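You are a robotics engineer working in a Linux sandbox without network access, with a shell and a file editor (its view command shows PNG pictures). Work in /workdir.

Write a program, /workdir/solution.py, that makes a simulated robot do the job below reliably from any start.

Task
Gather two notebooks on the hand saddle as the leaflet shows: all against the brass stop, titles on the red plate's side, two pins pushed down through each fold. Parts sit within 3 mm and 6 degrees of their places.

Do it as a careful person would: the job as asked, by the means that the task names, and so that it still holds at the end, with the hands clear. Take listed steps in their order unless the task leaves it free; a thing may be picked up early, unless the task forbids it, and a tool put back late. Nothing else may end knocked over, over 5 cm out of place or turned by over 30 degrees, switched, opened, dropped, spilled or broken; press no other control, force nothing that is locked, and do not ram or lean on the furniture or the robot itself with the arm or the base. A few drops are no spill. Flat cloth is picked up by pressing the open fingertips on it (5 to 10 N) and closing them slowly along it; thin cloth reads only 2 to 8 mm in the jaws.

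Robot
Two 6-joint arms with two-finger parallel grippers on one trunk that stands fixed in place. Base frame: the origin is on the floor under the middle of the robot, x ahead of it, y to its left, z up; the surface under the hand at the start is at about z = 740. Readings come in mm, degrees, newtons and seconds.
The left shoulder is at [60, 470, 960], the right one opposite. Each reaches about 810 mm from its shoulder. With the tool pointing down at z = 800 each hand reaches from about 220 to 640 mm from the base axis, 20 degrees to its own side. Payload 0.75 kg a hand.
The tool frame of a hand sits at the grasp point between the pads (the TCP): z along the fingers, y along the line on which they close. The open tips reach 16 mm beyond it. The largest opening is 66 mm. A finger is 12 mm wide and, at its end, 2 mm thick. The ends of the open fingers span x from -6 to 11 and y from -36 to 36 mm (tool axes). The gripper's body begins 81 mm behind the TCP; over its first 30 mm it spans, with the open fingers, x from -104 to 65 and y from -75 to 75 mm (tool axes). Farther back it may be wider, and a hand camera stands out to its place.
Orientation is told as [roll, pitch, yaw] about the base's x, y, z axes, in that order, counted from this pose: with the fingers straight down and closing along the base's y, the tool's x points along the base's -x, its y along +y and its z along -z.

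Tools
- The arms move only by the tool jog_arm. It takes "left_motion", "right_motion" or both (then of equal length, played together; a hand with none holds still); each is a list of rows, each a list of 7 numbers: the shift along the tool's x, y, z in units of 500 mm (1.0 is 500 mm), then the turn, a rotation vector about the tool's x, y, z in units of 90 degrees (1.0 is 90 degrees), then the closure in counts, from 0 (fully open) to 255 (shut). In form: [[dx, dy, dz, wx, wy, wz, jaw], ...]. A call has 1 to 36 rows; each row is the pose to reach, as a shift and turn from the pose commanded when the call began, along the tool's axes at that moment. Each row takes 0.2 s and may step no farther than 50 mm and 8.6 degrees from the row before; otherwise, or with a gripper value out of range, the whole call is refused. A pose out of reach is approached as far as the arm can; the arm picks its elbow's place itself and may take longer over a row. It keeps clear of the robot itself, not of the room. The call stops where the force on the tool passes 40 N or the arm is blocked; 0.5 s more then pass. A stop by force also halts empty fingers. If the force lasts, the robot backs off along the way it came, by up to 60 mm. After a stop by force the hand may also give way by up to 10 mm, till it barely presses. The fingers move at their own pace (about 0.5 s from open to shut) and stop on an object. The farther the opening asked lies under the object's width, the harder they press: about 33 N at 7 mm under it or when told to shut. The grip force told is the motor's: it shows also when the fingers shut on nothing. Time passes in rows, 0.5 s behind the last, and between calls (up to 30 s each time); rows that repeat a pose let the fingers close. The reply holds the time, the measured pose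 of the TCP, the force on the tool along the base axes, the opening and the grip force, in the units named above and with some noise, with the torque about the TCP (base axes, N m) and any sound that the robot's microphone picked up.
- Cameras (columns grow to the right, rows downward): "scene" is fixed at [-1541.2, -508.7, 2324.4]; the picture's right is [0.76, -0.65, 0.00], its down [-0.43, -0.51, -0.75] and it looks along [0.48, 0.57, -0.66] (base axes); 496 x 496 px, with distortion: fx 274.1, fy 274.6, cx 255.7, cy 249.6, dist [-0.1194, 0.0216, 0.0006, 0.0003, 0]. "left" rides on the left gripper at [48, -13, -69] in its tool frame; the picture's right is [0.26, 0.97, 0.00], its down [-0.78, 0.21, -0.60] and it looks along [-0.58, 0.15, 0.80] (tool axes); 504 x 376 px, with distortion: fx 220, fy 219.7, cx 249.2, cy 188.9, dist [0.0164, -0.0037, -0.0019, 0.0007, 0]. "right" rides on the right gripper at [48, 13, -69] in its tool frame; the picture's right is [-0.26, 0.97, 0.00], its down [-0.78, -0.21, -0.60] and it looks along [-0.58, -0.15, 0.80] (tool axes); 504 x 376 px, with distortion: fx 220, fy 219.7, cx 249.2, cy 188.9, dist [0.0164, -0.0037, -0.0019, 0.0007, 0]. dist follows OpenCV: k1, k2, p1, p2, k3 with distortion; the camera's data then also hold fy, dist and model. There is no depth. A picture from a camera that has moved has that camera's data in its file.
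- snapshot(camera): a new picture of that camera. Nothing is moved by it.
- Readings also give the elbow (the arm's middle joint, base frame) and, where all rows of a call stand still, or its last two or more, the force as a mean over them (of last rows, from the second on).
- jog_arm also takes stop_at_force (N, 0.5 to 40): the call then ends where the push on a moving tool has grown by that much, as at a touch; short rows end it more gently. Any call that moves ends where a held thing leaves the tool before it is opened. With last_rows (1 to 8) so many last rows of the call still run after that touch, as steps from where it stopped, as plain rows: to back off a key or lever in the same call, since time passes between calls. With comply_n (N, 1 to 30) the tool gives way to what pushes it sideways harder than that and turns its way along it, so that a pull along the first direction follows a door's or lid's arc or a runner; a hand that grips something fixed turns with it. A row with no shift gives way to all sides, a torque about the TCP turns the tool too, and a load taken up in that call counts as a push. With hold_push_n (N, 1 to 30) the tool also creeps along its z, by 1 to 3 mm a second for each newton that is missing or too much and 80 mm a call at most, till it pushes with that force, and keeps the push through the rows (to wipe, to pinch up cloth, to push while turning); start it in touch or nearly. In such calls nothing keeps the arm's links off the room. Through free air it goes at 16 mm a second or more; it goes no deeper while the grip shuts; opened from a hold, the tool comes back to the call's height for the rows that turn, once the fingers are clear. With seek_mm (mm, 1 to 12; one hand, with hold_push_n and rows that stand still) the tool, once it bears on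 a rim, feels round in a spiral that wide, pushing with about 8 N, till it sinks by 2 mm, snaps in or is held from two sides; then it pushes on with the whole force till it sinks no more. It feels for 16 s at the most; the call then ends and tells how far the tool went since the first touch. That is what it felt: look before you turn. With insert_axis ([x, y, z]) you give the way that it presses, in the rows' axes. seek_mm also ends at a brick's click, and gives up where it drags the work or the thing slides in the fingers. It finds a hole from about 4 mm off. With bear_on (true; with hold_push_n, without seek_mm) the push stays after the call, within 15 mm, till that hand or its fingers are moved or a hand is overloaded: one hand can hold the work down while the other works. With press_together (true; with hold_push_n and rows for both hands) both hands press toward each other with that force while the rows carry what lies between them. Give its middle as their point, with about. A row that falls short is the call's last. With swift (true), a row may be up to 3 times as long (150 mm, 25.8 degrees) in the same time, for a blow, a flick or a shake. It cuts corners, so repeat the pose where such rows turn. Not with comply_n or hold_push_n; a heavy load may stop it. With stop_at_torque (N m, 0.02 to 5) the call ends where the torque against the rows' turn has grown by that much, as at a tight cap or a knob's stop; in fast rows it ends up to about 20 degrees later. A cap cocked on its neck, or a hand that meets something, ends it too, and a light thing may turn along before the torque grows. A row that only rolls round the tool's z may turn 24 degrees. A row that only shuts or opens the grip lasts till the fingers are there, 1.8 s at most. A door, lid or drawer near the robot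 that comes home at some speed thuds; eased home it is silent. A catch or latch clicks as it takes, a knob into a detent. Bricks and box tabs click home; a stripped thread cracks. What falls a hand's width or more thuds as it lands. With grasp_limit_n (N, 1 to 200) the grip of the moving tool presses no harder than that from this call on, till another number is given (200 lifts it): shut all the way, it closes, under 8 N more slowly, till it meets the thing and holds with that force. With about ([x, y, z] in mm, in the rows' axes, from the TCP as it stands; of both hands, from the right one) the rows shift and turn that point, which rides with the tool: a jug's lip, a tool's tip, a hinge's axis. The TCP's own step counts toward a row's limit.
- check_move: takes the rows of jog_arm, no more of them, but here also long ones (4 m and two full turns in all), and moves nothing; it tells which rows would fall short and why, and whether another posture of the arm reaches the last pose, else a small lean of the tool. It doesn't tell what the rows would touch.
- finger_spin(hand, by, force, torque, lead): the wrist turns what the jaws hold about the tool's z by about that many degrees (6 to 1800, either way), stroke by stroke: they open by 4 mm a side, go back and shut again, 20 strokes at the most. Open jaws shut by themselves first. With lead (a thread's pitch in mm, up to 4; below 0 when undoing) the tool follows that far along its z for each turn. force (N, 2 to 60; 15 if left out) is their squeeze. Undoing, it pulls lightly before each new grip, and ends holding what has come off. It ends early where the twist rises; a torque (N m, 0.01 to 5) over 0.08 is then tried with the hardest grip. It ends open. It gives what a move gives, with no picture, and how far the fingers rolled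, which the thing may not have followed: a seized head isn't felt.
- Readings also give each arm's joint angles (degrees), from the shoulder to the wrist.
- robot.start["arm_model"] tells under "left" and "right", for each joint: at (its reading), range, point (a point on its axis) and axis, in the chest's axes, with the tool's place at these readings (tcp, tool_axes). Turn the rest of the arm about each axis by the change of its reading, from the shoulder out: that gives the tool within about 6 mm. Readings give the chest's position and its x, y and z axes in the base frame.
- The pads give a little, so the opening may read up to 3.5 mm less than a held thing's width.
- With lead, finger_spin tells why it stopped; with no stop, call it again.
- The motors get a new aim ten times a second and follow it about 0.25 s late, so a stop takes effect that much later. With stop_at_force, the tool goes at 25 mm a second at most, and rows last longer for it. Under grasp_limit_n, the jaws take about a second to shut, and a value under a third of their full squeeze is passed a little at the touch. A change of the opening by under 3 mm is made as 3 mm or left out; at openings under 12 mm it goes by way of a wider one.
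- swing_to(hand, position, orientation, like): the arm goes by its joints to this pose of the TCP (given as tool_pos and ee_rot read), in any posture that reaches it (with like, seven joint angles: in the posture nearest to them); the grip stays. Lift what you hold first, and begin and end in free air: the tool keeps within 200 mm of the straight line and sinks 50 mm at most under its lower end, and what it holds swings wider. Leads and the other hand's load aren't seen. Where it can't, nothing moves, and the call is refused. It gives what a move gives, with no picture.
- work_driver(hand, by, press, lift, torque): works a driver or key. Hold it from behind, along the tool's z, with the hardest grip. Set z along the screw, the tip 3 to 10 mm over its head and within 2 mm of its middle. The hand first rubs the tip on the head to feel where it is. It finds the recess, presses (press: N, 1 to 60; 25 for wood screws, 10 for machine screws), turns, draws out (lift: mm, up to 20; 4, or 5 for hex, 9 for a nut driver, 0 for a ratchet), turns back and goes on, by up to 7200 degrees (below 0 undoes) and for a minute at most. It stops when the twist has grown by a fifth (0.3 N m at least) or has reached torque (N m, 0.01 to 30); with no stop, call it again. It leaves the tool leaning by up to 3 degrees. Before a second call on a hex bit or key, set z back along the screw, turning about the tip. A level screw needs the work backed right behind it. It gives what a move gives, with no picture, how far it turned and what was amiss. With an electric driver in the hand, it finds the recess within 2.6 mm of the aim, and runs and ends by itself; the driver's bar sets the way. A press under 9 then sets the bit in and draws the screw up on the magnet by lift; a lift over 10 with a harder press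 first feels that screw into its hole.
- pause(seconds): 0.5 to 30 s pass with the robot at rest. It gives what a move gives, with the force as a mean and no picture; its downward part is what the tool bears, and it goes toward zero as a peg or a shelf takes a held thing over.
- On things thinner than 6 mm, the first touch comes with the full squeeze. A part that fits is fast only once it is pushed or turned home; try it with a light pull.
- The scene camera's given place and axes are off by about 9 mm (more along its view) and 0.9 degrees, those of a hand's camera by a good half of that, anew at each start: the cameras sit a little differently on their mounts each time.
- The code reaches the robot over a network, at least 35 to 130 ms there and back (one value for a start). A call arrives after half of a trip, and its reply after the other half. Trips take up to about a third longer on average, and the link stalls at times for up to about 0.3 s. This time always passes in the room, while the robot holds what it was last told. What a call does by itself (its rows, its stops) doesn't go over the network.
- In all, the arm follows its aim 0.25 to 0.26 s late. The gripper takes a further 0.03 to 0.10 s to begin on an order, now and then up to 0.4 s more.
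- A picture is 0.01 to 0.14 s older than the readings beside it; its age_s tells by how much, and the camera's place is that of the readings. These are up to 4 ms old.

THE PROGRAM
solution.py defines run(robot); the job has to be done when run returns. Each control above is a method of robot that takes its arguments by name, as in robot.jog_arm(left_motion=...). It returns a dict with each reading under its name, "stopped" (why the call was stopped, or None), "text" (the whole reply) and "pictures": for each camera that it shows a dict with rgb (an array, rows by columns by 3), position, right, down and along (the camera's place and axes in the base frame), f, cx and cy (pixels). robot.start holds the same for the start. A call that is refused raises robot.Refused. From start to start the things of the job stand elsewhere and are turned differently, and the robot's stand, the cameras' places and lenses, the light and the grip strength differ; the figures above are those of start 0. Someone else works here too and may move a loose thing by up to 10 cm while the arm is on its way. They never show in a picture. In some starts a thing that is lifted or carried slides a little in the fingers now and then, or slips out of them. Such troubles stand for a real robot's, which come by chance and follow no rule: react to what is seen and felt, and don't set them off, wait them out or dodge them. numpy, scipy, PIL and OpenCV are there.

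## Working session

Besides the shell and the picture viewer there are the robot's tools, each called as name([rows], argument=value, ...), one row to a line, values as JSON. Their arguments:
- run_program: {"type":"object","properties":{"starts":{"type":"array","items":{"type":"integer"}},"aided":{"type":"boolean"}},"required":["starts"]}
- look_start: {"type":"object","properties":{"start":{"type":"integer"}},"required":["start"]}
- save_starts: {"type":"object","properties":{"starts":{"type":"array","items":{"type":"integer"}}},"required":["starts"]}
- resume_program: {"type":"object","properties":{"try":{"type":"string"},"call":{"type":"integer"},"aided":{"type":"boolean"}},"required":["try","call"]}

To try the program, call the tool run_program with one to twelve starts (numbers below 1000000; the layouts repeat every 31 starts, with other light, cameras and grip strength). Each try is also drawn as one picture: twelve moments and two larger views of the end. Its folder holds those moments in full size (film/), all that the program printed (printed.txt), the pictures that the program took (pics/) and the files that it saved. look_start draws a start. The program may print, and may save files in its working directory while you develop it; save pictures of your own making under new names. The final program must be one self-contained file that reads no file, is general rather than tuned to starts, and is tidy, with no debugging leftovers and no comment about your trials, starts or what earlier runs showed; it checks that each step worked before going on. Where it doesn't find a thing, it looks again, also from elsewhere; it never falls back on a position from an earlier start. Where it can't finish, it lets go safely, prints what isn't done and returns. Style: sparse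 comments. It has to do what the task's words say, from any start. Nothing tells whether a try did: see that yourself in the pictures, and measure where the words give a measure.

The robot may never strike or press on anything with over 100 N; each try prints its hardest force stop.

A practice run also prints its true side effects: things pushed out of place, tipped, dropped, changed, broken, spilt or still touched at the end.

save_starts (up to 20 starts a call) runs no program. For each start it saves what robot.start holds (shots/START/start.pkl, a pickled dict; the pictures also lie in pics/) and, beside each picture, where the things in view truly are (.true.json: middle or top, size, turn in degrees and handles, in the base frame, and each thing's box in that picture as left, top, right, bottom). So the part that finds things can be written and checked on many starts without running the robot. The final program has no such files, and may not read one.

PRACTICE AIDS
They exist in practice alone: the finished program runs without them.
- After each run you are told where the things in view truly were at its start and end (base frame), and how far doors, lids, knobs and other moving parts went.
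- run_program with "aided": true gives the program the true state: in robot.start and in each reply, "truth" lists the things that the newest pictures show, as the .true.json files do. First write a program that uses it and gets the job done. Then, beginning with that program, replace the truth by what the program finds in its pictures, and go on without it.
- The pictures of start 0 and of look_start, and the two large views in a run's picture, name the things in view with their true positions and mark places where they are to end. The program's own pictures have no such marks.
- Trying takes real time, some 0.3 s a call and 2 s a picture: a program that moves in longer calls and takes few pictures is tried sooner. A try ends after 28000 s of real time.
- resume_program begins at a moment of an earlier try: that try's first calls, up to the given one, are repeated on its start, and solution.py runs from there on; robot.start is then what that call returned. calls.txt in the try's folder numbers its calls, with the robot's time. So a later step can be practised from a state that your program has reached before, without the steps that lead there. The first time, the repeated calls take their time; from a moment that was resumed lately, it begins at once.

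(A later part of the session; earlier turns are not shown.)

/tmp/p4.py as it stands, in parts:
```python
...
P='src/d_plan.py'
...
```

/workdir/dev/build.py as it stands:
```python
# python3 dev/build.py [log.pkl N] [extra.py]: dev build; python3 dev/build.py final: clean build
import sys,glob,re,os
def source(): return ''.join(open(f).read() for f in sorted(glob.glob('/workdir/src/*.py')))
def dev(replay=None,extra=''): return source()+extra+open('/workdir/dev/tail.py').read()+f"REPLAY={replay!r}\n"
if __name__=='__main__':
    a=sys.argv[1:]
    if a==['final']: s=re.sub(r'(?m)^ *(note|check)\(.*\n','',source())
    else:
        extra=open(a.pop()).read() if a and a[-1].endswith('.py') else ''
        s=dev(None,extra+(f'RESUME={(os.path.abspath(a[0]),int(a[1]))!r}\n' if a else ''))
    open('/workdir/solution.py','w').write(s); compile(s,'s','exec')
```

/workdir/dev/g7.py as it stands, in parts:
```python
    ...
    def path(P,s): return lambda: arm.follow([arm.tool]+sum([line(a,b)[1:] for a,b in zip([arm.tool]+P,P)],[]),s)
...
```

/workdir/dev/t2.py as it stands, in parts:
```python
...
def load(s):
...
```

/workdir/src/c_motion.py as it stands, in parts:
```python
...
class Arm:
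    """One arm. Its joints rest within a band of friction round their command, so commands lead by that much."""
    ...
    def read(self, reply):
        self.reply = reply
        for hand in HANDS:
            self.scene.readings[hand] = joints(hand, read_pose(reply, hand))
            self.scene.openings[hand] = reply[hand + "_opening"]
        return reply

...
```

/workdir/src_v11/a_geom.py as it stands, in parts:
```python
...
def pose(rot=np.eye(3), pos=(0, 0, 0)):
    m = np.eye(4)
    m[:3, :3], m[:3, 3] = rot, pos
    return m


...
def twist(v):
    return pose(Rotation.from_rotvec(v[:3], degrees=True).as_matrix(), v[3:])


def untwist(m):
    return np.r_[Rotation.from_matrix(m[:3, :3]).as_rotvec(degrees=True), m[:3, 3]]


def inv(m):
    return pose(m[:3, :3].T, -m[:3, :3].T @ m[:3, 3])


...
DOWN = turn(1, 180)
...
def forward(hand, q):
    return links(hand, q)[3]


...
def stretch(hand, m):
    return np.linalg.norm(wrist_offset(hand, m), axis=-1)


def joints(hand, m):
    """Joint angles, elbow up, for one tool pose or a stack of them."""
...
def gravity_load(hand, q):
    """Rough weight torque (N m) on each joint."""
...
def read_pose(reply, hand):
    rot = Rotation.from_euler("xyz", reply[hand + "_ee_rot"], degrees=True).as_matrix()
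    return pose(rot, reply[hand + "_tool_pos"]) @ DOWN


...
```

```bash
cd /workdir; cat > /tmp/fb2.py <<'EOF'
import sys; sys.path[:0]=['.','dev']
exec(open('dev/fb.py').read().split("def rows_of")[0])
def go(d,h):
    L=pickle.load(open(d+'/log.pkl','rb'))['log']; cmd=None; was=0
    for k,(n,kw,r) in enumerate(L):
        if n=='snapshot' or isinstance(r,str): continue
        if n=='swing_to':
            if kw['hand']==h: cmd=pose(Rotation.from_euler('xyz',kw['orientation'],degrees=True).as_matrix(),kw['position'])@DOWN; Q=joints(h,np.array([cmd])); P=[cmd]
            else: continue
        elif h+'_motion' in kw:
            rows=kw[h+'_motion']; P=[cmd]+[cmd@twist(np.r_[np.array(x[3:6])*90,np.array(x[:3])*500]) for x in rows]; cmd=P[-1]; Q=joints(h,np.array(P))
        else: continue
        q=joints(h,read_pose(r,h)); G=gravity_load(h,q); E=q-Q[-1]-Arm.SAG*G; B=Arm.BAND+Arm.BAND_LOAD*np.abs(G); X=np.sign(E)*np.maximum(abs(E)-B,0)
        dm=untwist(inv(forward(h,Q[-1]+Arm.SAG*G))@forward(h,q)); big=np.abs(X).max()>0.8
        if big!=was: print(d[-3:],h[0],k+1,n[:3],len(P)-1,'ON ' if big else 'off',X.round(1),'minq5',Q[:,4].min().round(),'maxq5',Q[:,4].max().round(),'reach',stretch(h,np.array(P)).max().round(),'dq',np.abs(np.diff(Q,axis=0)).max(initial=0).round(),(r['stopped'] or '')[:10], r['text'].split('\n')[0][:90] if big else '')
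        was=big
for a in sys.argv[1:]: go('runs/'+a.split(':')[0],a.split(':')[1])
EOF
OMP_NUM_THREADS=1 OPENBLAS_NUM_THREADS=1 timeout 300 python3 /tmp/fb2.py 043_start96:left 043_start98:left 043_start103:right | cut -c1-200 | head -90
```

```text
t96 l 142 jog 4 ON  [ 0.00 -0.00  0.00 -1.40  0.00  1.70] minq5 8.0 maxq5 10.0 reach 430.0 dq 2.0  time: 230.2
t96 l 143 jog 4 off [-0.00  0.00 -0.00 -0.20  0.00  0.10] minq5 10.0 maxq5 11.0 reach 430.0 dq 2.0  
t96 l 148 jog 10 ON  [  -0.20   -0.00   -0.10  125.70   -0.00 -125.60] minq5 1.0 maxq5 11.0 reach 431.0 dq 76.0  time: 239.9
t96 l 455 swi 0 off [-0.00 -0.10  0.20 -0.00 -0.00 -0.20] minq5 103.0 maxq5 103.0 reach 477.0 dq 0.0  
t96 l 529 jog 8 ON  [ 0.10 -0.00 -0.20 -0.80  0.00  0.90] minq5 35.0 maxq5 39.0 reach 471.0 dq 1.0  time: 880.2
t96 l 531 jog 5 off [ 0.00 -0.20  0.00  0.10 -0.00 -0.00] minq5 34.0 maxq5 35.0 reach 466.0 dq 1.0  
t96 l 539 jog 14 ON  [-0.10 -0.00 -0.20 -1.60  0.10  1.70] minq5 3.0 maxq5 21.0 reach 437.0 dq 2.0  time: 895.9
t96 l 541 jog 4 off [-0.00 -0.00  0.00  0.30  0.00 -0.30] minq5 3.0 maxq5 6.0 reach 420.0 dq 2.0  
t96 l 543 jog 36 ON  [ -0.20   0.00  -0.00  87.50  -0.70 -88.00] minq5 1.0 maxq5 7.0 reach 421.0 dq 26.0  time: 907.3
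t98 l 151 jog 13 ON  [  0.10  -0.00   0.00 -17.50   0.00  17.60] minq5 1.0 maxq5 16.0 reach 386.0 dq 12.0  time: 240.6
t98 l 162 jog 5 off [ 0.00  0.10  0.10 -0.50 -0.00  0.80] minq5 20.0 maxq5 28.0 reach 411.0 dq 5.0  
t98 l 164 jog 4 ON  [-0.00  0.00  0.30 -0.80 -0.00  1.30] minq5 28.0 maxq5 32.0 reach 419.0 dq 3.0  time: 259.2
t98 l 173 jog 7 off [ 0.00 -0.00  0.60 -0.00 -0.20 -0.20] minq5 80.0 maxq5 80.0 reach 583.0 dq 0.0  
t98 l 181 jog 4 ON  [-0.00 -0.00  1.30 -0.00 -1.00 -0.50] minq5 79.0 maxq5 80.0 reach 583.0 dq 1.0  time: 315.5
t98 l 183 jog 4 off [ 0.00 -0.00  0.60 -0.10 -0.60 -0.00] minq5 79.0 maxq5 80.0 reach 583.0 dq 0.0  
t98 l 184 jog 4 ON  [ 0.00 -0.00  0.80 -0.00 -0.90 -0.20] minq5 79.0 maxq5 80.0 reach 583.0 dq 0.0  time: 319.8
t98 l 185 jog 7 off [-0.00 -0.00  0.60  0.00 -0.60 -0.30] minq5 79.0 maxq5 79.0 reach 582.0 dq 0.0  
t98 l 188 jog 4 ON  [-0.00 -0.00  0.90 -0.00 -0.80 -0.20] minq5 79.0 maxq5 79.0 reach 582.0 dq 1.0  time: 325.5
t98 l 189 jog 4 off [-0.00 -0.00  0.50 -0.00 -0.20 -0.30] minq5 79.0 maxq5 79.0 reach 583.0 dq 0.0  
t98 l 190 jog 4 ON  [-0.00 -0.00  1.40 -0.00 -0.90 -0.40] minq5 79.0 maxq5 79.0 reach 582.0 dq 0.0  time: 328.3
t98 l 206 jog 4 off [-0.00 -0.00  0.80  0.00 -0.50 -0.20] minq5 78.0 maxq5 78.0 reach 580.0 dq 1.0  
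t98 l 211 jog 6 ON  [-0.00  0.00  0.90  0.20 -0.30 -0.30] minq5 79.0 maxq5 80.0 reach 583.0 dq 1.0  time: 360.7
t98 l 212 jog 7 off [-0.00 -0.20  0.30  0.00 -0.20 -0.20] minq5 78.0 maxq5 80.0 reach 583.0 dq 2.0  
t98 l 213 jog 3 ON  [-0.00 -0.30  1.10  0.20 -0.80 -0.60] minq5 78.0 maxq5 78.0 reach 582.0 dq 0.0  time: 364.4
t98 l 218 jog 7 off [-0.00 -0.00  0.70 -0.00 -0.30 -0.40] minq5 79.0 maxq5 79.0 reach 582.0 dq 0.0  
t98 l 219 jog 3 ON  [-0.00 -0.00  0.90  0.00 -0.40 -0.40] minq5 79.0 maxq5 79.0 reach 582.0 dq 0.0  time: 373.1
t98 l 222 jog 4 off [-0.00 -0.00  0.60  0.00 -0.20 -0.40] minq5 79.0 maxq5 79.0 reach 582.0 dq 0.0  
t98 l 223 jog 4 ON  [-0.00 -0.00  1.10  0.00 -0.60 -0.40] minq5 79.0 maxq5 79.0 reach 583.0 dq 1.0  time: 378.0
t98 l 246 jog 4 off [-0.00 -0.00  0.80  0.00 -0.40 -0.40] minq5 77.0 maxq5 77.0 reach 580.0 dq 0.0  
t98 l 257 jog 4 ON  [-0.00 -0.00  0.90 -0.00 -0.50 -0.40] minq5 79.0 maxq5 81.0 reach 586.0 dq 2.0  time: 427.6
t98 l 262 jog 6 off [-0.00  0.00  0.60 -0.00 -0.40 -0.20] minq5 80.0 maxq5 81.0 reach 585.0 dq 1.0 stopped in 
t98 l 269 jog 4 ON  [-0.00 -0.00  1.00 -0.00 -0.40 -0.20] minq5 80.0 maxq5 80.0 reach 590.0 dq 1.0  time: 445.7
t98 l 270 jog 7 off [-0.00 -0.00  0.70 -0.00 -0.20 -0.00] minq5 80.0 maxq5 80.0 reach 589.0 dq 0.0  
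t98 l 285 jog 4 ON  [-0.00  0.00 -0.90 -0.20  0.40  0.10] minq5 82.0 maxq5 82.0 reach 593.0 dq 2.0  time: 469.4
t98 l 288 jog 6 off [-0.00  0.00  0.00 -0.00  0.00 -0.10] minq5 83.0 maxq5 84.0 reach 594.0 dq 1.0  
t98 l 295 jog 32 ON  [-0.00 -0.00 -1.20  0.20  0.50 -0.00] minq5 76.0 maxq5 121.0 reach 600.0 dq 9.0  time: 490.9
t98 l 297 jog 6 off [ 0.10 -0.00 -0.00  0.00  0.00  0.00] minq5 72.0 maxq5 76.0 reach 563.0 dq 1.0  
t98 l 325 jog 8 ON  [  0.00  -0.00   0.20 -52.10  -0.00  52.50] minq5 1.0 maxq5 5.0 reach 373.0 dq 30.0  time: 538.3
t98 l 425 jog 33 off [ 0.00 -0.00  0.00  0.20  0.00  0.50] minq5 43.0 maxq5 97.0 reach 525.0 dq 13.0  
t98 l 437 jog 30 ON  [ 0.30 -0.60  1.20  0.00 -1.10  0.00] minq5 11.0 maxq5 85.0 reach 516.0 dq 29.0  time: 741.8
t98 l 439 jog 6 off [ 0.00 -0.30  0.00 -0.10 -0.50  0.10] minq5 50.0 maxq5 55.0 reach 442.0 dq 2.0  
t98 l 445 jog 9 ON  [ 0.20  0.00  0.90  0.40 -0.90 -0.40] minq5 46.0 maxq5 55.0 reach 432.0 dq 2.0  time: 752.2
t98 l 447 jog 18 off [ 0.10 -0.40  0.70 -0.30 -0.70  0.00] minq5 55.0 maxq5 81.0 reach 513.0 dq 6.0  
t98 l 457 jog 4 ON  [ 0.10 -0.00  0.20 -0.00 -1.00  0.10] minq5 70.0 maxq5 73.0 reach 514.0 dq 1.0  time: 769.5
t98 l 458 jog 5 off [ 0.00 -0.00  0.40 -0.10 -0.50 -0.30] minq5 73.0 maxq5 81.0 reach 528.0 dq 3.0  
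t98 l 460 jog 4 ON  [ 0.00  0.00  0.80 -0.00 -0.60 -0.00] minq5 81.0 maxq5 85.0 reach 537.0 dq 2.0  time: 772.9
t98 l 461 jog 18 off [ 0.50 -0.00  0.70  0.10 -0.20  0.50] minq5 66.0 maxq5 97.0 reach 537.0 dq 9.0  
t98 l 479 jog 32 ON  [ 0.00 -0.00 -0.90 -0.20 -0.10  0.10] minq5 26.0 maxq5 105.0 reach 550.0 dq 8.0  time: 827.8
t98 l 488 jog 4 off [-0.00  0.00 -0.50 -0.60 -0.00  0.60] minq5 27.0 maxq5 28.0 reach 550.0 dq 1.0  
t98 l 489 jog 7 ON  [-0.00  0.00 -0.70 -1.40 -0.00  1.40] minq5 27.0 maxq5 27.0 reach 550.0 dq 0.0  time: 840.5
t98 l 491 jog 5 off [ 0.00  0.30 -0.00 -0.50 -0.00  0.20] minq5 28.0 maxq5 32.0 reach 552.0 dq 2.0  
t98 l 503 jog 36 ON  [ 0.30  0.00  0.00 -2.00 -0.00  2.40] minq5 33.0 maxq5 122.0 reach 592.0 dq 12.0  time: 867.9
t98 l 506 jog 6 off [-0.00 -0.30  0.20 -0.20 -0.50  0.10] minq5 77.0 maxq5 81.0 reach 507.0 dq 1.0  
t98 l 513 jog 5 ON  [ 0.00 -0.20  0.80 -0.00 -0.80 -0.00] minq5 70.0 maxq5 82.0 reach 528.0 dq 4.0  time: 883.3
t98 l 516 jog 36 off [ 0.10  0.00 -0.10 -0.30 -0.00  0.00] minq5 34.0 maxq5 89.0 reach 536.0 dq 13.0  
t98 l 526 jog 5 ON  [ 0.00  0.20  0.00  0.90 -0.50 -1.10] minq5 47.0 maxq5 48.0 reach 325.0 dq 1.0  time: 914.5
t98 l 527 jog 5 off [ 0.00  0.20  0.20  0.10 -0.50 -0.10] minq5 48.0 maxq5 52.0 reach 326.0 dq 3.0  
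t98 l 531 jog 8 ON  [-0.00 -0.00 -0.20 -0.70 -0.00  0.90] minq5 26.0 maxq5 28.0 reach 542.0 dq 1.0  time: 924.0
t98 l 532 jog 3 off [ 0.00 -0.00 -0.20 -0.60 -0.30  0.30] minq5 26.0 maxq5 26.0 reach 540.0 dq 0.0  
t98 l 535 jog 32 ON  [ 0.30 -0.00  0.00 -0.00 -0.10  0.90] minq5 30.0 maxq5 108.0 reach 566.0 dq 9.0  time: 943.9
t98 l 583 jog 10 off [ 0.00  0.50 -0.00 -0.30 -0.00  0.20] minq5 23.0 maxq5 29.0 reach 456.0 dq 1.0  
t98 l 585 jog 13 ON  [ 0.00 -0.90  1.80 -0.40 -0.80  0.10] minq5 29.0 maxq5 60.0 reach 563.0 dq 4.0  time: 1025.6
t98 l 592 jog 4 off [ 0.00  0.00  0.30 -0.40 -0.30  0.40] minq5 48.0 maxq5 49.0 reach 541.0 dq 2.0  
t98 l 593 jog 4 ON  [ 0.00 -0.00  0.30 -0.70 -0.50  0.90] minq5 49.0 maxq5 49.0 reach 542.0 dq 0.0  time: 1037.0
t98 l 594 jog 4 off [ 0.00  0.00  0.00 -0.60 -0.00  0.60] minq5 49.0 maxq5 49.0 reach 541.0 dq 0.0  
t98 l 595 jog 4 ON  [ 0.00 -0.00  0.20 -0.60 -0.30  0.80] minq5 49.0 maxq5 49.0 reach 542.0 dq 1.0  time: 1039.9
t98 l 597 jog 4 off [ 0.00 -0.00  0.00 -0.60 -0.00  0.60] minq5 49.0 maxq5 49.0 reach 542.0 dq 1.0  
t98 l 607 jog 4 ON  [ 0.10 -0.00  0.00 -0.60 -0.00  0.80] minq5 48.0 maxq5 49.0 reach 540.0 dq 0.0  time: 1052.6
t98 l 608 jog 4 off [ 0.00  0.00  0.10 -0.80 -0.30  0.60] minq5 48.0 maxq5 49.0 reach 540.0 dq 0.0  
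t98 l 644 jog 4 ON  [ 0.10 -0.00  0.20 -0.50 -0.70  0.90] minq5 46.0 maxq5 46.0 reach 535.0 dq 0.0  time: 1090.0
t98 l 645 jog 4 off [ 0.00  0.00  0.00 -0.60 -0.00  0.60] minq5 46.0 maxq5 46.0 reach 535.0 dq 0.0  
t98 l 646 jog 4 ON  [ 0.00 -0.00  0.30 -0.50 -0.80  0.50] minq5 46.0 maxq5 46.0 reach 536.0 dq 0.0  time: 1092.9
t98 l 647 jog 4 off [ 0.00  0.00  0.00 -0.20 -0.10  0.30] minq5 46.0 maxq5 46.0 reach 535.0 dq 0.0  
t98 l 648 jog 4 ON  [ 0.00  0.00  0.00 -0.70 -0.20  0.80] minq5 46.0 maxq5 46.0 reach 535.0 dq 1.0  time: 1095.8
t98 l 651 jog 4 off [ 0.10  0.00  0.30 -0.50 -0.20  0.70] minq5 45.0 maxq5 46.0 reach 535.0 dq 1.0  
t98 l 652 jog 4 ON  [ 0.00  0.00  0.10 -0.90 -0.20  0.90] minq5 45.0 maxq5 46.0 reach 535.0 dq 0.0  time: 1099.2
t98 l 655 jog 4 off [ 0.00  0.00  0.10 -0.40 -0.00  0.60] minq5 46.0 maxq5 46.0 reach 534.0 dq 0.0  
t98 l 656 jog 4 ON  [ 0.00 -0.00  0.20 -0.70 -0.20  0.90] minq5 45.0 maxq5 46.0 reach 535.0 dq 0.0  time: 1105.0
t98 l 663 jog 4 off [ 0.00 -0.00  0.20 -0.30 -0.10  0.50] minq5 45.0 maxq5 45.0 reach 534.0 dq 0.0  
t98 l 675 jog 4 ON  [ 0.00 -0.00  0.00 -0.50 -0.40  0.80] minq5 45.0 maxq5 45.0 reach 533.0 dq 0.0  time: 1125.7
t98 l 676 jog 4 off [ 0.00  0.00  0.10 -0.20 -0.00  0.40] minq5 45.0 maxq5 45.0 reach 533.0 dq 1.0  
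t98 l 685 jog 4 ON  [ 0.00  0.00  0.00 -0.70  0.00  0.80] minq5 45.0 maxq5 45.0 reach 532.0 dq 0.0  time: 1137.7
t98 l 686 jog 4 off [ 0.00 -0.00  0.00 -0.30 -0.20  0.40] minq5 44.0 maxq5 45.0 reach 533.0 dq 1.0  
t98 l 704 jog 6 ON  [ 0.10 -0.00  0.00 -0.90 -0.10  0.90] minq5 39.0 maxq5 40.0 reach 523.0 dq 2.0  time: 1156.3
t98 l 708 jog 3 off [ 0.00 -0.10  0.00 -0.50 -0.10  0.60] minq5 37.0 maxq5 37.0 reach 519.0 dq 0.0  
t98 l 715 jog 6 ON  [ 0.00 -0.00 -0.10  1.40 -0.30 -1.40] minq5 18.0 maxq5 20.0 reach 404.0 dq 4.0  time: 1173.2
t98 l 719 jog 4 off [-0.00 -0.00  0.00  0.70 -0.10 -0.70] minq5 19.0 maxq5 20.0 reach 403.0 dq 1.0  
t98 l 720 jog 4 ON  [ 0.10  0.00  0.00  2.20 -0.30 -2.10] minq5 19.0 maxq5 20.0 reach 403.0 dq 0.0  time: 1178.2
t98 l 724 jog 10 off [ 0.10  0.60 -0.00  0.70 -0.60 -0.70] minq5 19.0 maxq5 20.0 reach 403.0 dq 2.0  
t98 l 726 jog 11 ON  [ 0.00 -0.20  0.90 -0.60 -0.50  0.70] minq5 14.0 maxq5 39.0 reach 568.0 dq 21.0  time: 1189.8
```

```bash
cd /workdir; sed -i 's/if big!=was: print(\(.*\), r\[.text.\].*$/if big!=was or k%int(os.environ.get("EV",10**6))==0: print(\1, r[h+"_joint angles"])/' /tmp/fb2.py; EV=6 OMP_NUM_THREADS=1 OPENBLAS_NUM_THREADS=1 timeout 300 python3 /tmp/fb2.py 043_start96:left | sed -E 's/ +/ /g; s/\.([0-9])0/.\1/g' | cut -c1-200 | head -60; python3 - <<'EOF'
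import pickle,glob
for d in sorted(glob.glob('runs/04[023]*')):
    L=pickle.load(open(d+'/log.pkl','rb'))['log']; o=[]
    for h in ('left','right'):
        f=[k+1 for k,(n,kw,r) in enumerate(L) if n!='snapshot' and not isinstance(r,str) and r[h+'_joint angles'][5]<0]
        if f: o.append((h,len(f),f[0],f[-1]))
    print(d,o)
EOF
```

```text
t96 l 121 jog 7 off [ 0.0 0.0 -0.0 0.0 0.0 0.0] minq5 44.0 maxq5 44.0 reach 239.0 dq 0.0 [-18.9, 20.4, 0.0, 145.0, 90.1, 44.0, -7.6]
t96 l 133 jog 3 off [ 0.0 -0.0 -0.0 -0.4 0.0 0.2] minq5 34.0 maxq5 34.0 reach 471.0 dq 0.0 [24.1, 37.8, 0.0, 89.5, 64.0, 34.6, 60.9]
t96 l 142 jog 4 ON [ 0.0 -0.0 0.0 -1.4 0.0 1.7] minq5 8.0 maxq5 10.0 reach 430.0 dq 2.0 [35.3, 24.4, 0.0, 101.7, 11.6, 9.8, 35.2]
t96 l 143 jog 4 off [-0.0 0.0 -0.0 -0.2 0.0 0.1] minq5 10.0 maxq5 11.0 reach 430.0 dq 2.0 [35.3, 24.4, 0.0, 101.3, 10.9, 10.7, 35.7]
t96 l 145 jog 4 off [-0.0 -0.0 0.0 0.4 -0.0 -0.3] minq5 11.0 maxq5 12.0 reach 432.0 dq 1.0 [35.3, 24.4, 0.0, 101.3, 11.5, 11.1, 35.4]
t96 l 148 jog 10 ON [ -0.2 -0.0 -0.1 125.7 -0.0 -125.6] minq5 1.0 maxq5 11.0 reach 431.0 dq 76.0 [36.8, 24.3, 0.0, 104.4, 0.1, 1.1, 47.3]
t96 l 157 jog 4 ON [-0.0 0.0 -0.6 0.0 1.9 -0.0] minq5 23.0 maxq5 24.0 reach 456.0 dq 0.0 [34.9, 26.3, 0.0, 93.3, 8.9, 25.9, 37.0]
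t96 l 169 jog 5 ON [ 0.0 1.2 -2.7 -1.3 2.0 1.9] minq5 77.0 maxq5 81.0 reach 582.0 dq 2.0 [1.9, 56.8, 0.0, 46.2, 39.3, 79.5, 102.6]
t96 l 175 jog 7 ON [-0.0 0.0 -3.1 -1.2 2.1 1.9] minq5 81.0 maxq5 81.0 reach 580.0 dq 0.0 [2.6, 58.2, 0.0, 42.0, 36.5, 83.0, 105.1]
t96 l 181 jog 4 ON [-0.0 0.6 -3.2 -0.9 2.4 1.4] minq5 83.0 maxq5 84.0 reach 586.0 dq 2.0 [2.7, 60.9, 0.0, 37.7, 36.3, 86.3, 106.0]
t96 l 187 jog 4 ON [ 0.0 0.4 -2.8 -0.7 2.0 1.2] minq5 85.0 maxq5 85.0 reach 589.0 dq 1.0 [2.6, 62.1, 0.0, 35.4, 37.1, 87.5, 106.1]
t96 l 193 jog 5 ON [-0.0 -0.0 -1.2 -1.1 1.5 1.5] minq5 66.0 maxq5 67.0 reach 532.0 dq 2.0 [9.6, 44.6, 0.0, 67.2, 37.9, 68.5, 86.4]
t96 l 199 jog 6 ON [-0.0 0.7 -1.6 -1.2 1.2 1.7] minq5 89.0 maxq5 95.0 reach 575.0 dq 3.0 [-2.1, 57.6, 0.0, 53.8, 42.5, 90.3, 88.5]
t96 l 205 jog 5 ON [-0.0 1.0 -1.5 -0.8 1.2 1.4] minq5 86.0 maxq5 89.0 reach 554.0 dq 1.0 [-0.5, 52.7, 0.0, 57.8, 43.0, 90.4, 90.3]
t96 l 211 jog 8 ON [-0.2 0.0 -1.8 -1.1 1.7 1.7] minq5 74.0 maxq5 77.0 reach 536.0 dq 1.0 [20.6, 46.0, 0.0, 66.9, 49.4, 76.0, 102.5]
t96 l 217 jog 21 ON [-0.0 0.7 -1.4 -0.3 2.1 0.3] minq5 22.0 maxq5 91.0 reach 573.0 dq 10.0 [31.4, 19.9, 0.0, 98.5, 13.3, 24.8, 30.3]
t96 l 223 jog 4 ON [-0.2 0.0 -1.1 -0.2 2.2 0.3] minq5 16.0 maxq5 17.0 reach 427.0 dq 1.0 [32.3, 22.7, 0.0, 100.9, 15.3, 18.6, 28.3]
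t96 l 229 jog 4 ON [-0.1 0.1 -0.5 -4.4 2.0 4.3] minq5 2.0 maxq5 3.0 reach 412.0 dq 5.0 [35.8, 22.4, 0.0, 105.3, 14.6, 5.3, 30.6]
t96 l 235 jog 6 ON [ -0.0 0.0 -0.2 177.4 1.5 181.8] minq5 0.0 maxq5 1.0 reach 409.0 dq 214.0 [36.3, 23.2, 0.0, 106.6, 33.0, 2.4, 10.4]
t96 l 241 jog 8 ON [-0.6 0.0 -1.4 0.9 2.5 -1.4] minq5 11.0 maxq5 19.0 reach 442.0 dq 2.0 [34.7, 24.6, 0.0, 99.0, 15.0, 13.8, 29.4]
t96 l 253 jog 5 ON [-0.2 0.9 -1.1 1.6 2.4 -2.2] minq5 12.0 maxq5 23.0 reach 456.0 dq 5.0 [35.2, 23.9, 0.0, 92.7, 7.7, 26.2, 38.3]
t96 l 361 jog 5 ON [-0.0 1.6 -2.7 -0.6 2.5 0.4] minq5 94.0 maxq5 98.0 reach 541.0 dq 2.0 [3.2, 49.2, 0.0, 62.2, 20.5, 100.9, 68.7]
t96 l 379 jog 4 ON [-0.2 0.0 -0.8 0.5 2.3 -0.9] minq5 15.0 maxq5 17.0 reach 424.0 dq 2.0 [32.0, 22.2, 0.0, 101.9, 16.7, 18.5, 26.5]
t96 l 385 jog 4 ON [-0.4 0.1 -0.8 -4.4 3.0 4.1] minq5 2.0 maxq5 4.0 reach 411.0 dq 21.0 [34.2, 22.5, 0.0, 105.4, 21.9, 6.6, 21.9]
t96 l 391 jog 18 ON [-0.1 0.0 -0.6 0.9 2.8 -1.2] minq5 0.0 maxq5 2.0 reach 402.0 dq 152.0 [35.1, 21.9, 0.0, 108.1, 21.8, 3.7, 21.2]
t96 l 397 jog 4 ON [-0.3 0.0 -1.2 0.0 2.6 -0.0] minq5 17.0 maxq5 18.0 reach 442.0 dq 1.0 [33.4, 24.5, 0.0, 96.5, 17.0, 20.8, 26.4]
t96 l 403 jog 6 ON [-0.4 -0.0 -1.8 1.6 3.1 -2.1] minq5 19.0 maxq5 23.0 reach 454.0 dq 3.0 [35.1, 25.5, 0.0, 94.9, 9.9, 22.1, 35.8]
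t96 l 415 jog 6 ON [-0.3 -0.0 -0.7 -1.1 1.8 1.5] minq5 69.0 maxq5 72.0 reach 468.0 dq 1.0 [24.5, 41.5, 0.0, 91.2, 47.3, 70.7, 79.4]
t96 l 421 jog 7 ON [-0.0 0.0 -0.8 -1.0 1.7 0.9] minq5 68.0 maxq5 68.0 reach 461.0 dq 0.0 [25.0, 40.8, 0.0, 91.5, 46.6, 69.4, 80.1]
t96 l 439 jog 4 ON [-0.0 0.0 -1.2 -1.0 1.6 1.5] minq5 74.0 maxq5 74.0 reach 509.0 dq 1.0 [12.5, 48.4, 0.0, 76.3, 45.1, 75.4, 28.6]
t96 l 451 jog 9 ON [ 0.1 1.5 -2.3 -0.8 1.7 1.6] minq5 80.0 maxq5 90.0 reach 551.0 dq 2.0 [5.4, 50.0, 0.0, 58.2, 42.9, 91.8, 35.8]
t96 l 455 swi 0 off [-0.0 -0.1 0.2 -0.0 -0.0 -0.2] minq5 103.0 maxq5 103.0 reach 477.0 dq 0.0 [28.6, -2.1, 0.0, 88.3, 5.5, 102.8, 34.2]
t96 l 457 swi 0 off [ 0.0 -0.0 0.0 -0.1 0.0 0.0] minq5 120.0 maxq5 120.0 reach 582.0 dq 0.0 [16.2, 30.6, 0.0, 44.3, 5.9, 120.1, 23.6]
t96 l 463 swi 0 off [ 0.1 0.4 -0.3 0.0 0.0 0.3] minq5 98.0 maxq5 98.0 reach 410.0 dq 0.0 [16.6, -17.2, 0.0, 105.8, -8.2, 98.2, -56.1]
t96 l 517 jog 4 off [-0.0 0.0 -0.0 -0.0 -0.0 -0.0] minq5 75.0 maxq5 75.0 reach 509.0 dq 1.0 [13.7, 48.1, 0.0, 77.3, 46.9, 75.1, 24.6]
t96 l 529 jog 8 ON [ 0.1 -0.0 -0.2 -0.8 0.0 0.9] minq5 35.0 maxq5 39.0 reach 471.0 dq 1.0 [25.0, 32.0, 0.0, 90.7, 55.3, 35.5, 71.1]
t96 l 531 jog 5 off [ 0.0 -0.2 0.0 0.1 -0.0 -0.0] minq5 34.0 maxq5 35.0 reach 466.0 dq 1.0 [24.9, 33.4, 0.0, 91.9, 59.0, 33.7, 66.9]
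t96 l 535 jog 16 off [-0.0 0.1 -0.2 0.4 0.0 -0.1] minq5 25.0 maxq5 49.0 reach 488.0 dq 6.0 [31.7, 19.7, 0.0, 97.5, 13.4, 25.8, 31.4]
t96 l 539 jog 14 ON [-0.1 -0.0 -0.2 -1.6 0.1 1.7] minq5 3.0 maxq5 21.0 reach 437.0 dq 2.0 [35.6, 22.6, 0.0, 104.7, 11.9, 4.1, 34.5]
t96 l 541 jog 4 off [-0.0 -0.0 0.0 0.3 0.0 -0.3] minq5 3.0 maxq5 6.0 reach 420.0 dq 2.0 [35.5, 22.6, 0.0, 104.4, 12.3, 5.6, 34.3]
t96 l 543 jog 36 ON [ -0.2 0.0 -0.0 87.5 -0.7 -88.0] minq5 1.0 maxq5 7.0 reach 421.0 dq 26.0 [36.5, 22.5, 0.0, 105.9, -69.3, 0.3, 36.8]
t96 l 553 jog 12 ON [-0.1 0.0 -1.0 0.0 2.1 -0.1] minq5 10.0 maxq5 25.0 reach 457.0 dq 2.0 [36.7, 25.1, 0.0, 98.3, 8.1, 12.7, 39.3]
t96 l 661 jog 5 ON [-0.1 -0.0 -0.1 -1.5 1.8 1.6] minq5 19.0 maxq5 23.0 reach 461.0 dq 2.0 [51.7, 36.3, 0.0, 92.2, 32.8, 21.6, -40.6]
t96 l 667 jog 7 ON [-0.0 0.0 -0.5 -1.5 1.6 1.6] minq5 17.0 maxq5 17.0 reach 457.0 dq 0.0 [52.3, 36.1, 0.0, 92.9, 31.6, 19.4, -39.1]
t96 l 679 jog 4 ON [-0.0 0.0 -2.0 0.2 2.1 -0.0] minq5 48.0 maxq5 48.0 reach 554.0 dq 0.0 [44.9, 38.4, 0.0, 57.5, 3.5, 50.4, 3.7]
t96 l 691 jog 4 ON [ 0.0 0.0 -1.9 0.0 2.2 -0.0] minq5 48.0 maxq5 48.0 reach 554.0 dq 0.0 [44.7, 38.6, 0.0, 57.4, 4.0, 50.9, 3.0]
t96 l 721 jog 11 ON [-0.0 0.6 -2.3 1.0 2.2 -1.1] minq5 36.0 maxq5 48.0 reach 554.0 dq 2.0 [46.0, 37.2, 0.0, 67.4, -1.3, 38.6, 8.5]
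t96 l 733 jog 4 ON [ 0.0 0.0 -1.7 0.3 2.0 -0.3] minq5 44.0 maxq5 45.0 reach 545.0 dq 1.0 [45.9, 36.8, 0.0, 62.0, -0.7, 46.9, 7.9]
t96 l 751 jog 4 ON [-0.0 0.0 -1.8 0.5 1.8 -0.3] minq5 44.0 maxq5 45.0 reach 545.0 dq 0.0 [45.6, 36.8, 0.0, 61.3, 0.2, 47.1, 7.2]
t96 l 757 jog 4 ON [ 0.0 0.0 -2.1 0.5 2.3 -0.4] minq5 44.0 maxq5 45.0 reach 545.0 dq 0.0 [45.6, 36.8, 0.0, 61.4, 0.5, 47.3, 6.8]
t96 l 763 jog 5 ON [-0.1 0.0 -1.5 0.7 1.8 -0.9] minq5 45.0 maxq5 48.0 reach 553.0 dq 1.0 [45.8, 38.6, 0.0, 58.3, -0.7, 50.6, 7.3]
t96 l 769 jog 4 ON [-0.0 0.0 -2.6 0.4 2.7 -0.3] minq5 48.0 maxq5 48.0 reach 553.0 dq 0.0 [45.9, 38.6, 0.0, 57.1, -0.7, 51.5, 7.4]
t96 l 775 jog 4 ON [-0.0 0.0 -2.4 0.5 2.2 -0.4] minq5 48.0 maxq5 48.0 reach 553.0 dq 0.0 [46.0, 38.6, 0.0, 57.4, -1.0, 51.0, 7.6]
t96 l 781 jog 2 ON [ 0.0 0.0 -2.1 0.3 2.2 -0.1] minq5 48.0 maxq5 49.0 reach 553.0 dq 3.0 [46.0, 40.4, 0.0, 57.5, -1.0, 51.3, 7.9]
t96 l 787 jog 6 ON [ 0.0 -0.0 -1.8 0.9 1.9 -0.9] minq5 43.0 maxq5 44.0 reach 545.0 dq 2.0 [46.2, 40.6, 0.0, 61.4, -1.5, 45.7, 8.3]
t96 l 835 jog 5 ON [-0.0 -0.0 -0.4 0.8 1.1 -0.7] minq5 39.0 maxq5 42.0 reach 531.0 dq 1.0 [57.9, 45.9, 0.0, 69.2, 5.8, 40.5, -1.8]
t96 l 841 jog 7 ON [-0.0 0.0 -0.4 0.4 1.4 -0.2] minq5 37.0 maxq5 37.0 reach 527.0 dq 0.0 [57.2, 45.7, 0.0, 70.1, 7.4, 39.2, -3.3]
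t96 l 853 jog 4 ON [ 0.0 0.0 -2.2 0.0 2.3 0.0] minq5 56.0 maxq5 57.0 reach 542.0 dq 0.0 [39.5, 34.0, 0.0, 62.2, 5.6, 59.4, -1.2]
t96 l 883 jog 17 ON [ 0.3 2.0 -3.0 -0.3 1.7 0.0] minq5 55.0 maxq5 97.0 reach 535.0 dq 4.0 [14.6, -17.5, 0.0, 106.0, -5.4, 98.6, -56.2]
runs/040_start32 []
runs/040_start36 []
runs/040_start40 []
runs/040_start45 []
runs/042_start46 []
runs/042_start47 []
runs/042_start50 []
runs/042_start51 []
runs/042_start55 []
runs/042_start59 []
runs/042_start63 []
runs/042_start71 []
runs/043_start100 [('left', 10, 131, 447), ('right', 21, 54, 513)]
runs/043_start101 [('left', 9, 131, 454), ('right', 2, 513, 514)]
runs/043_start103 [('left', 3, 512, 520), ('right', 19, 219, 627)]
runs/043_start104 []
runs/043_start93 [('left', 10, 109, 452), ('right', 15, 238, 511)]
runs/043_start95 [('left', 8, 317, 399), ('right', 4, 234, 275)]
runs/043_start96 [('right', 4, 337, 604)]
runs/043_start97 []
runs/043_start98 []
runs/043_start99 [('right', 7, 244, 252)]
```

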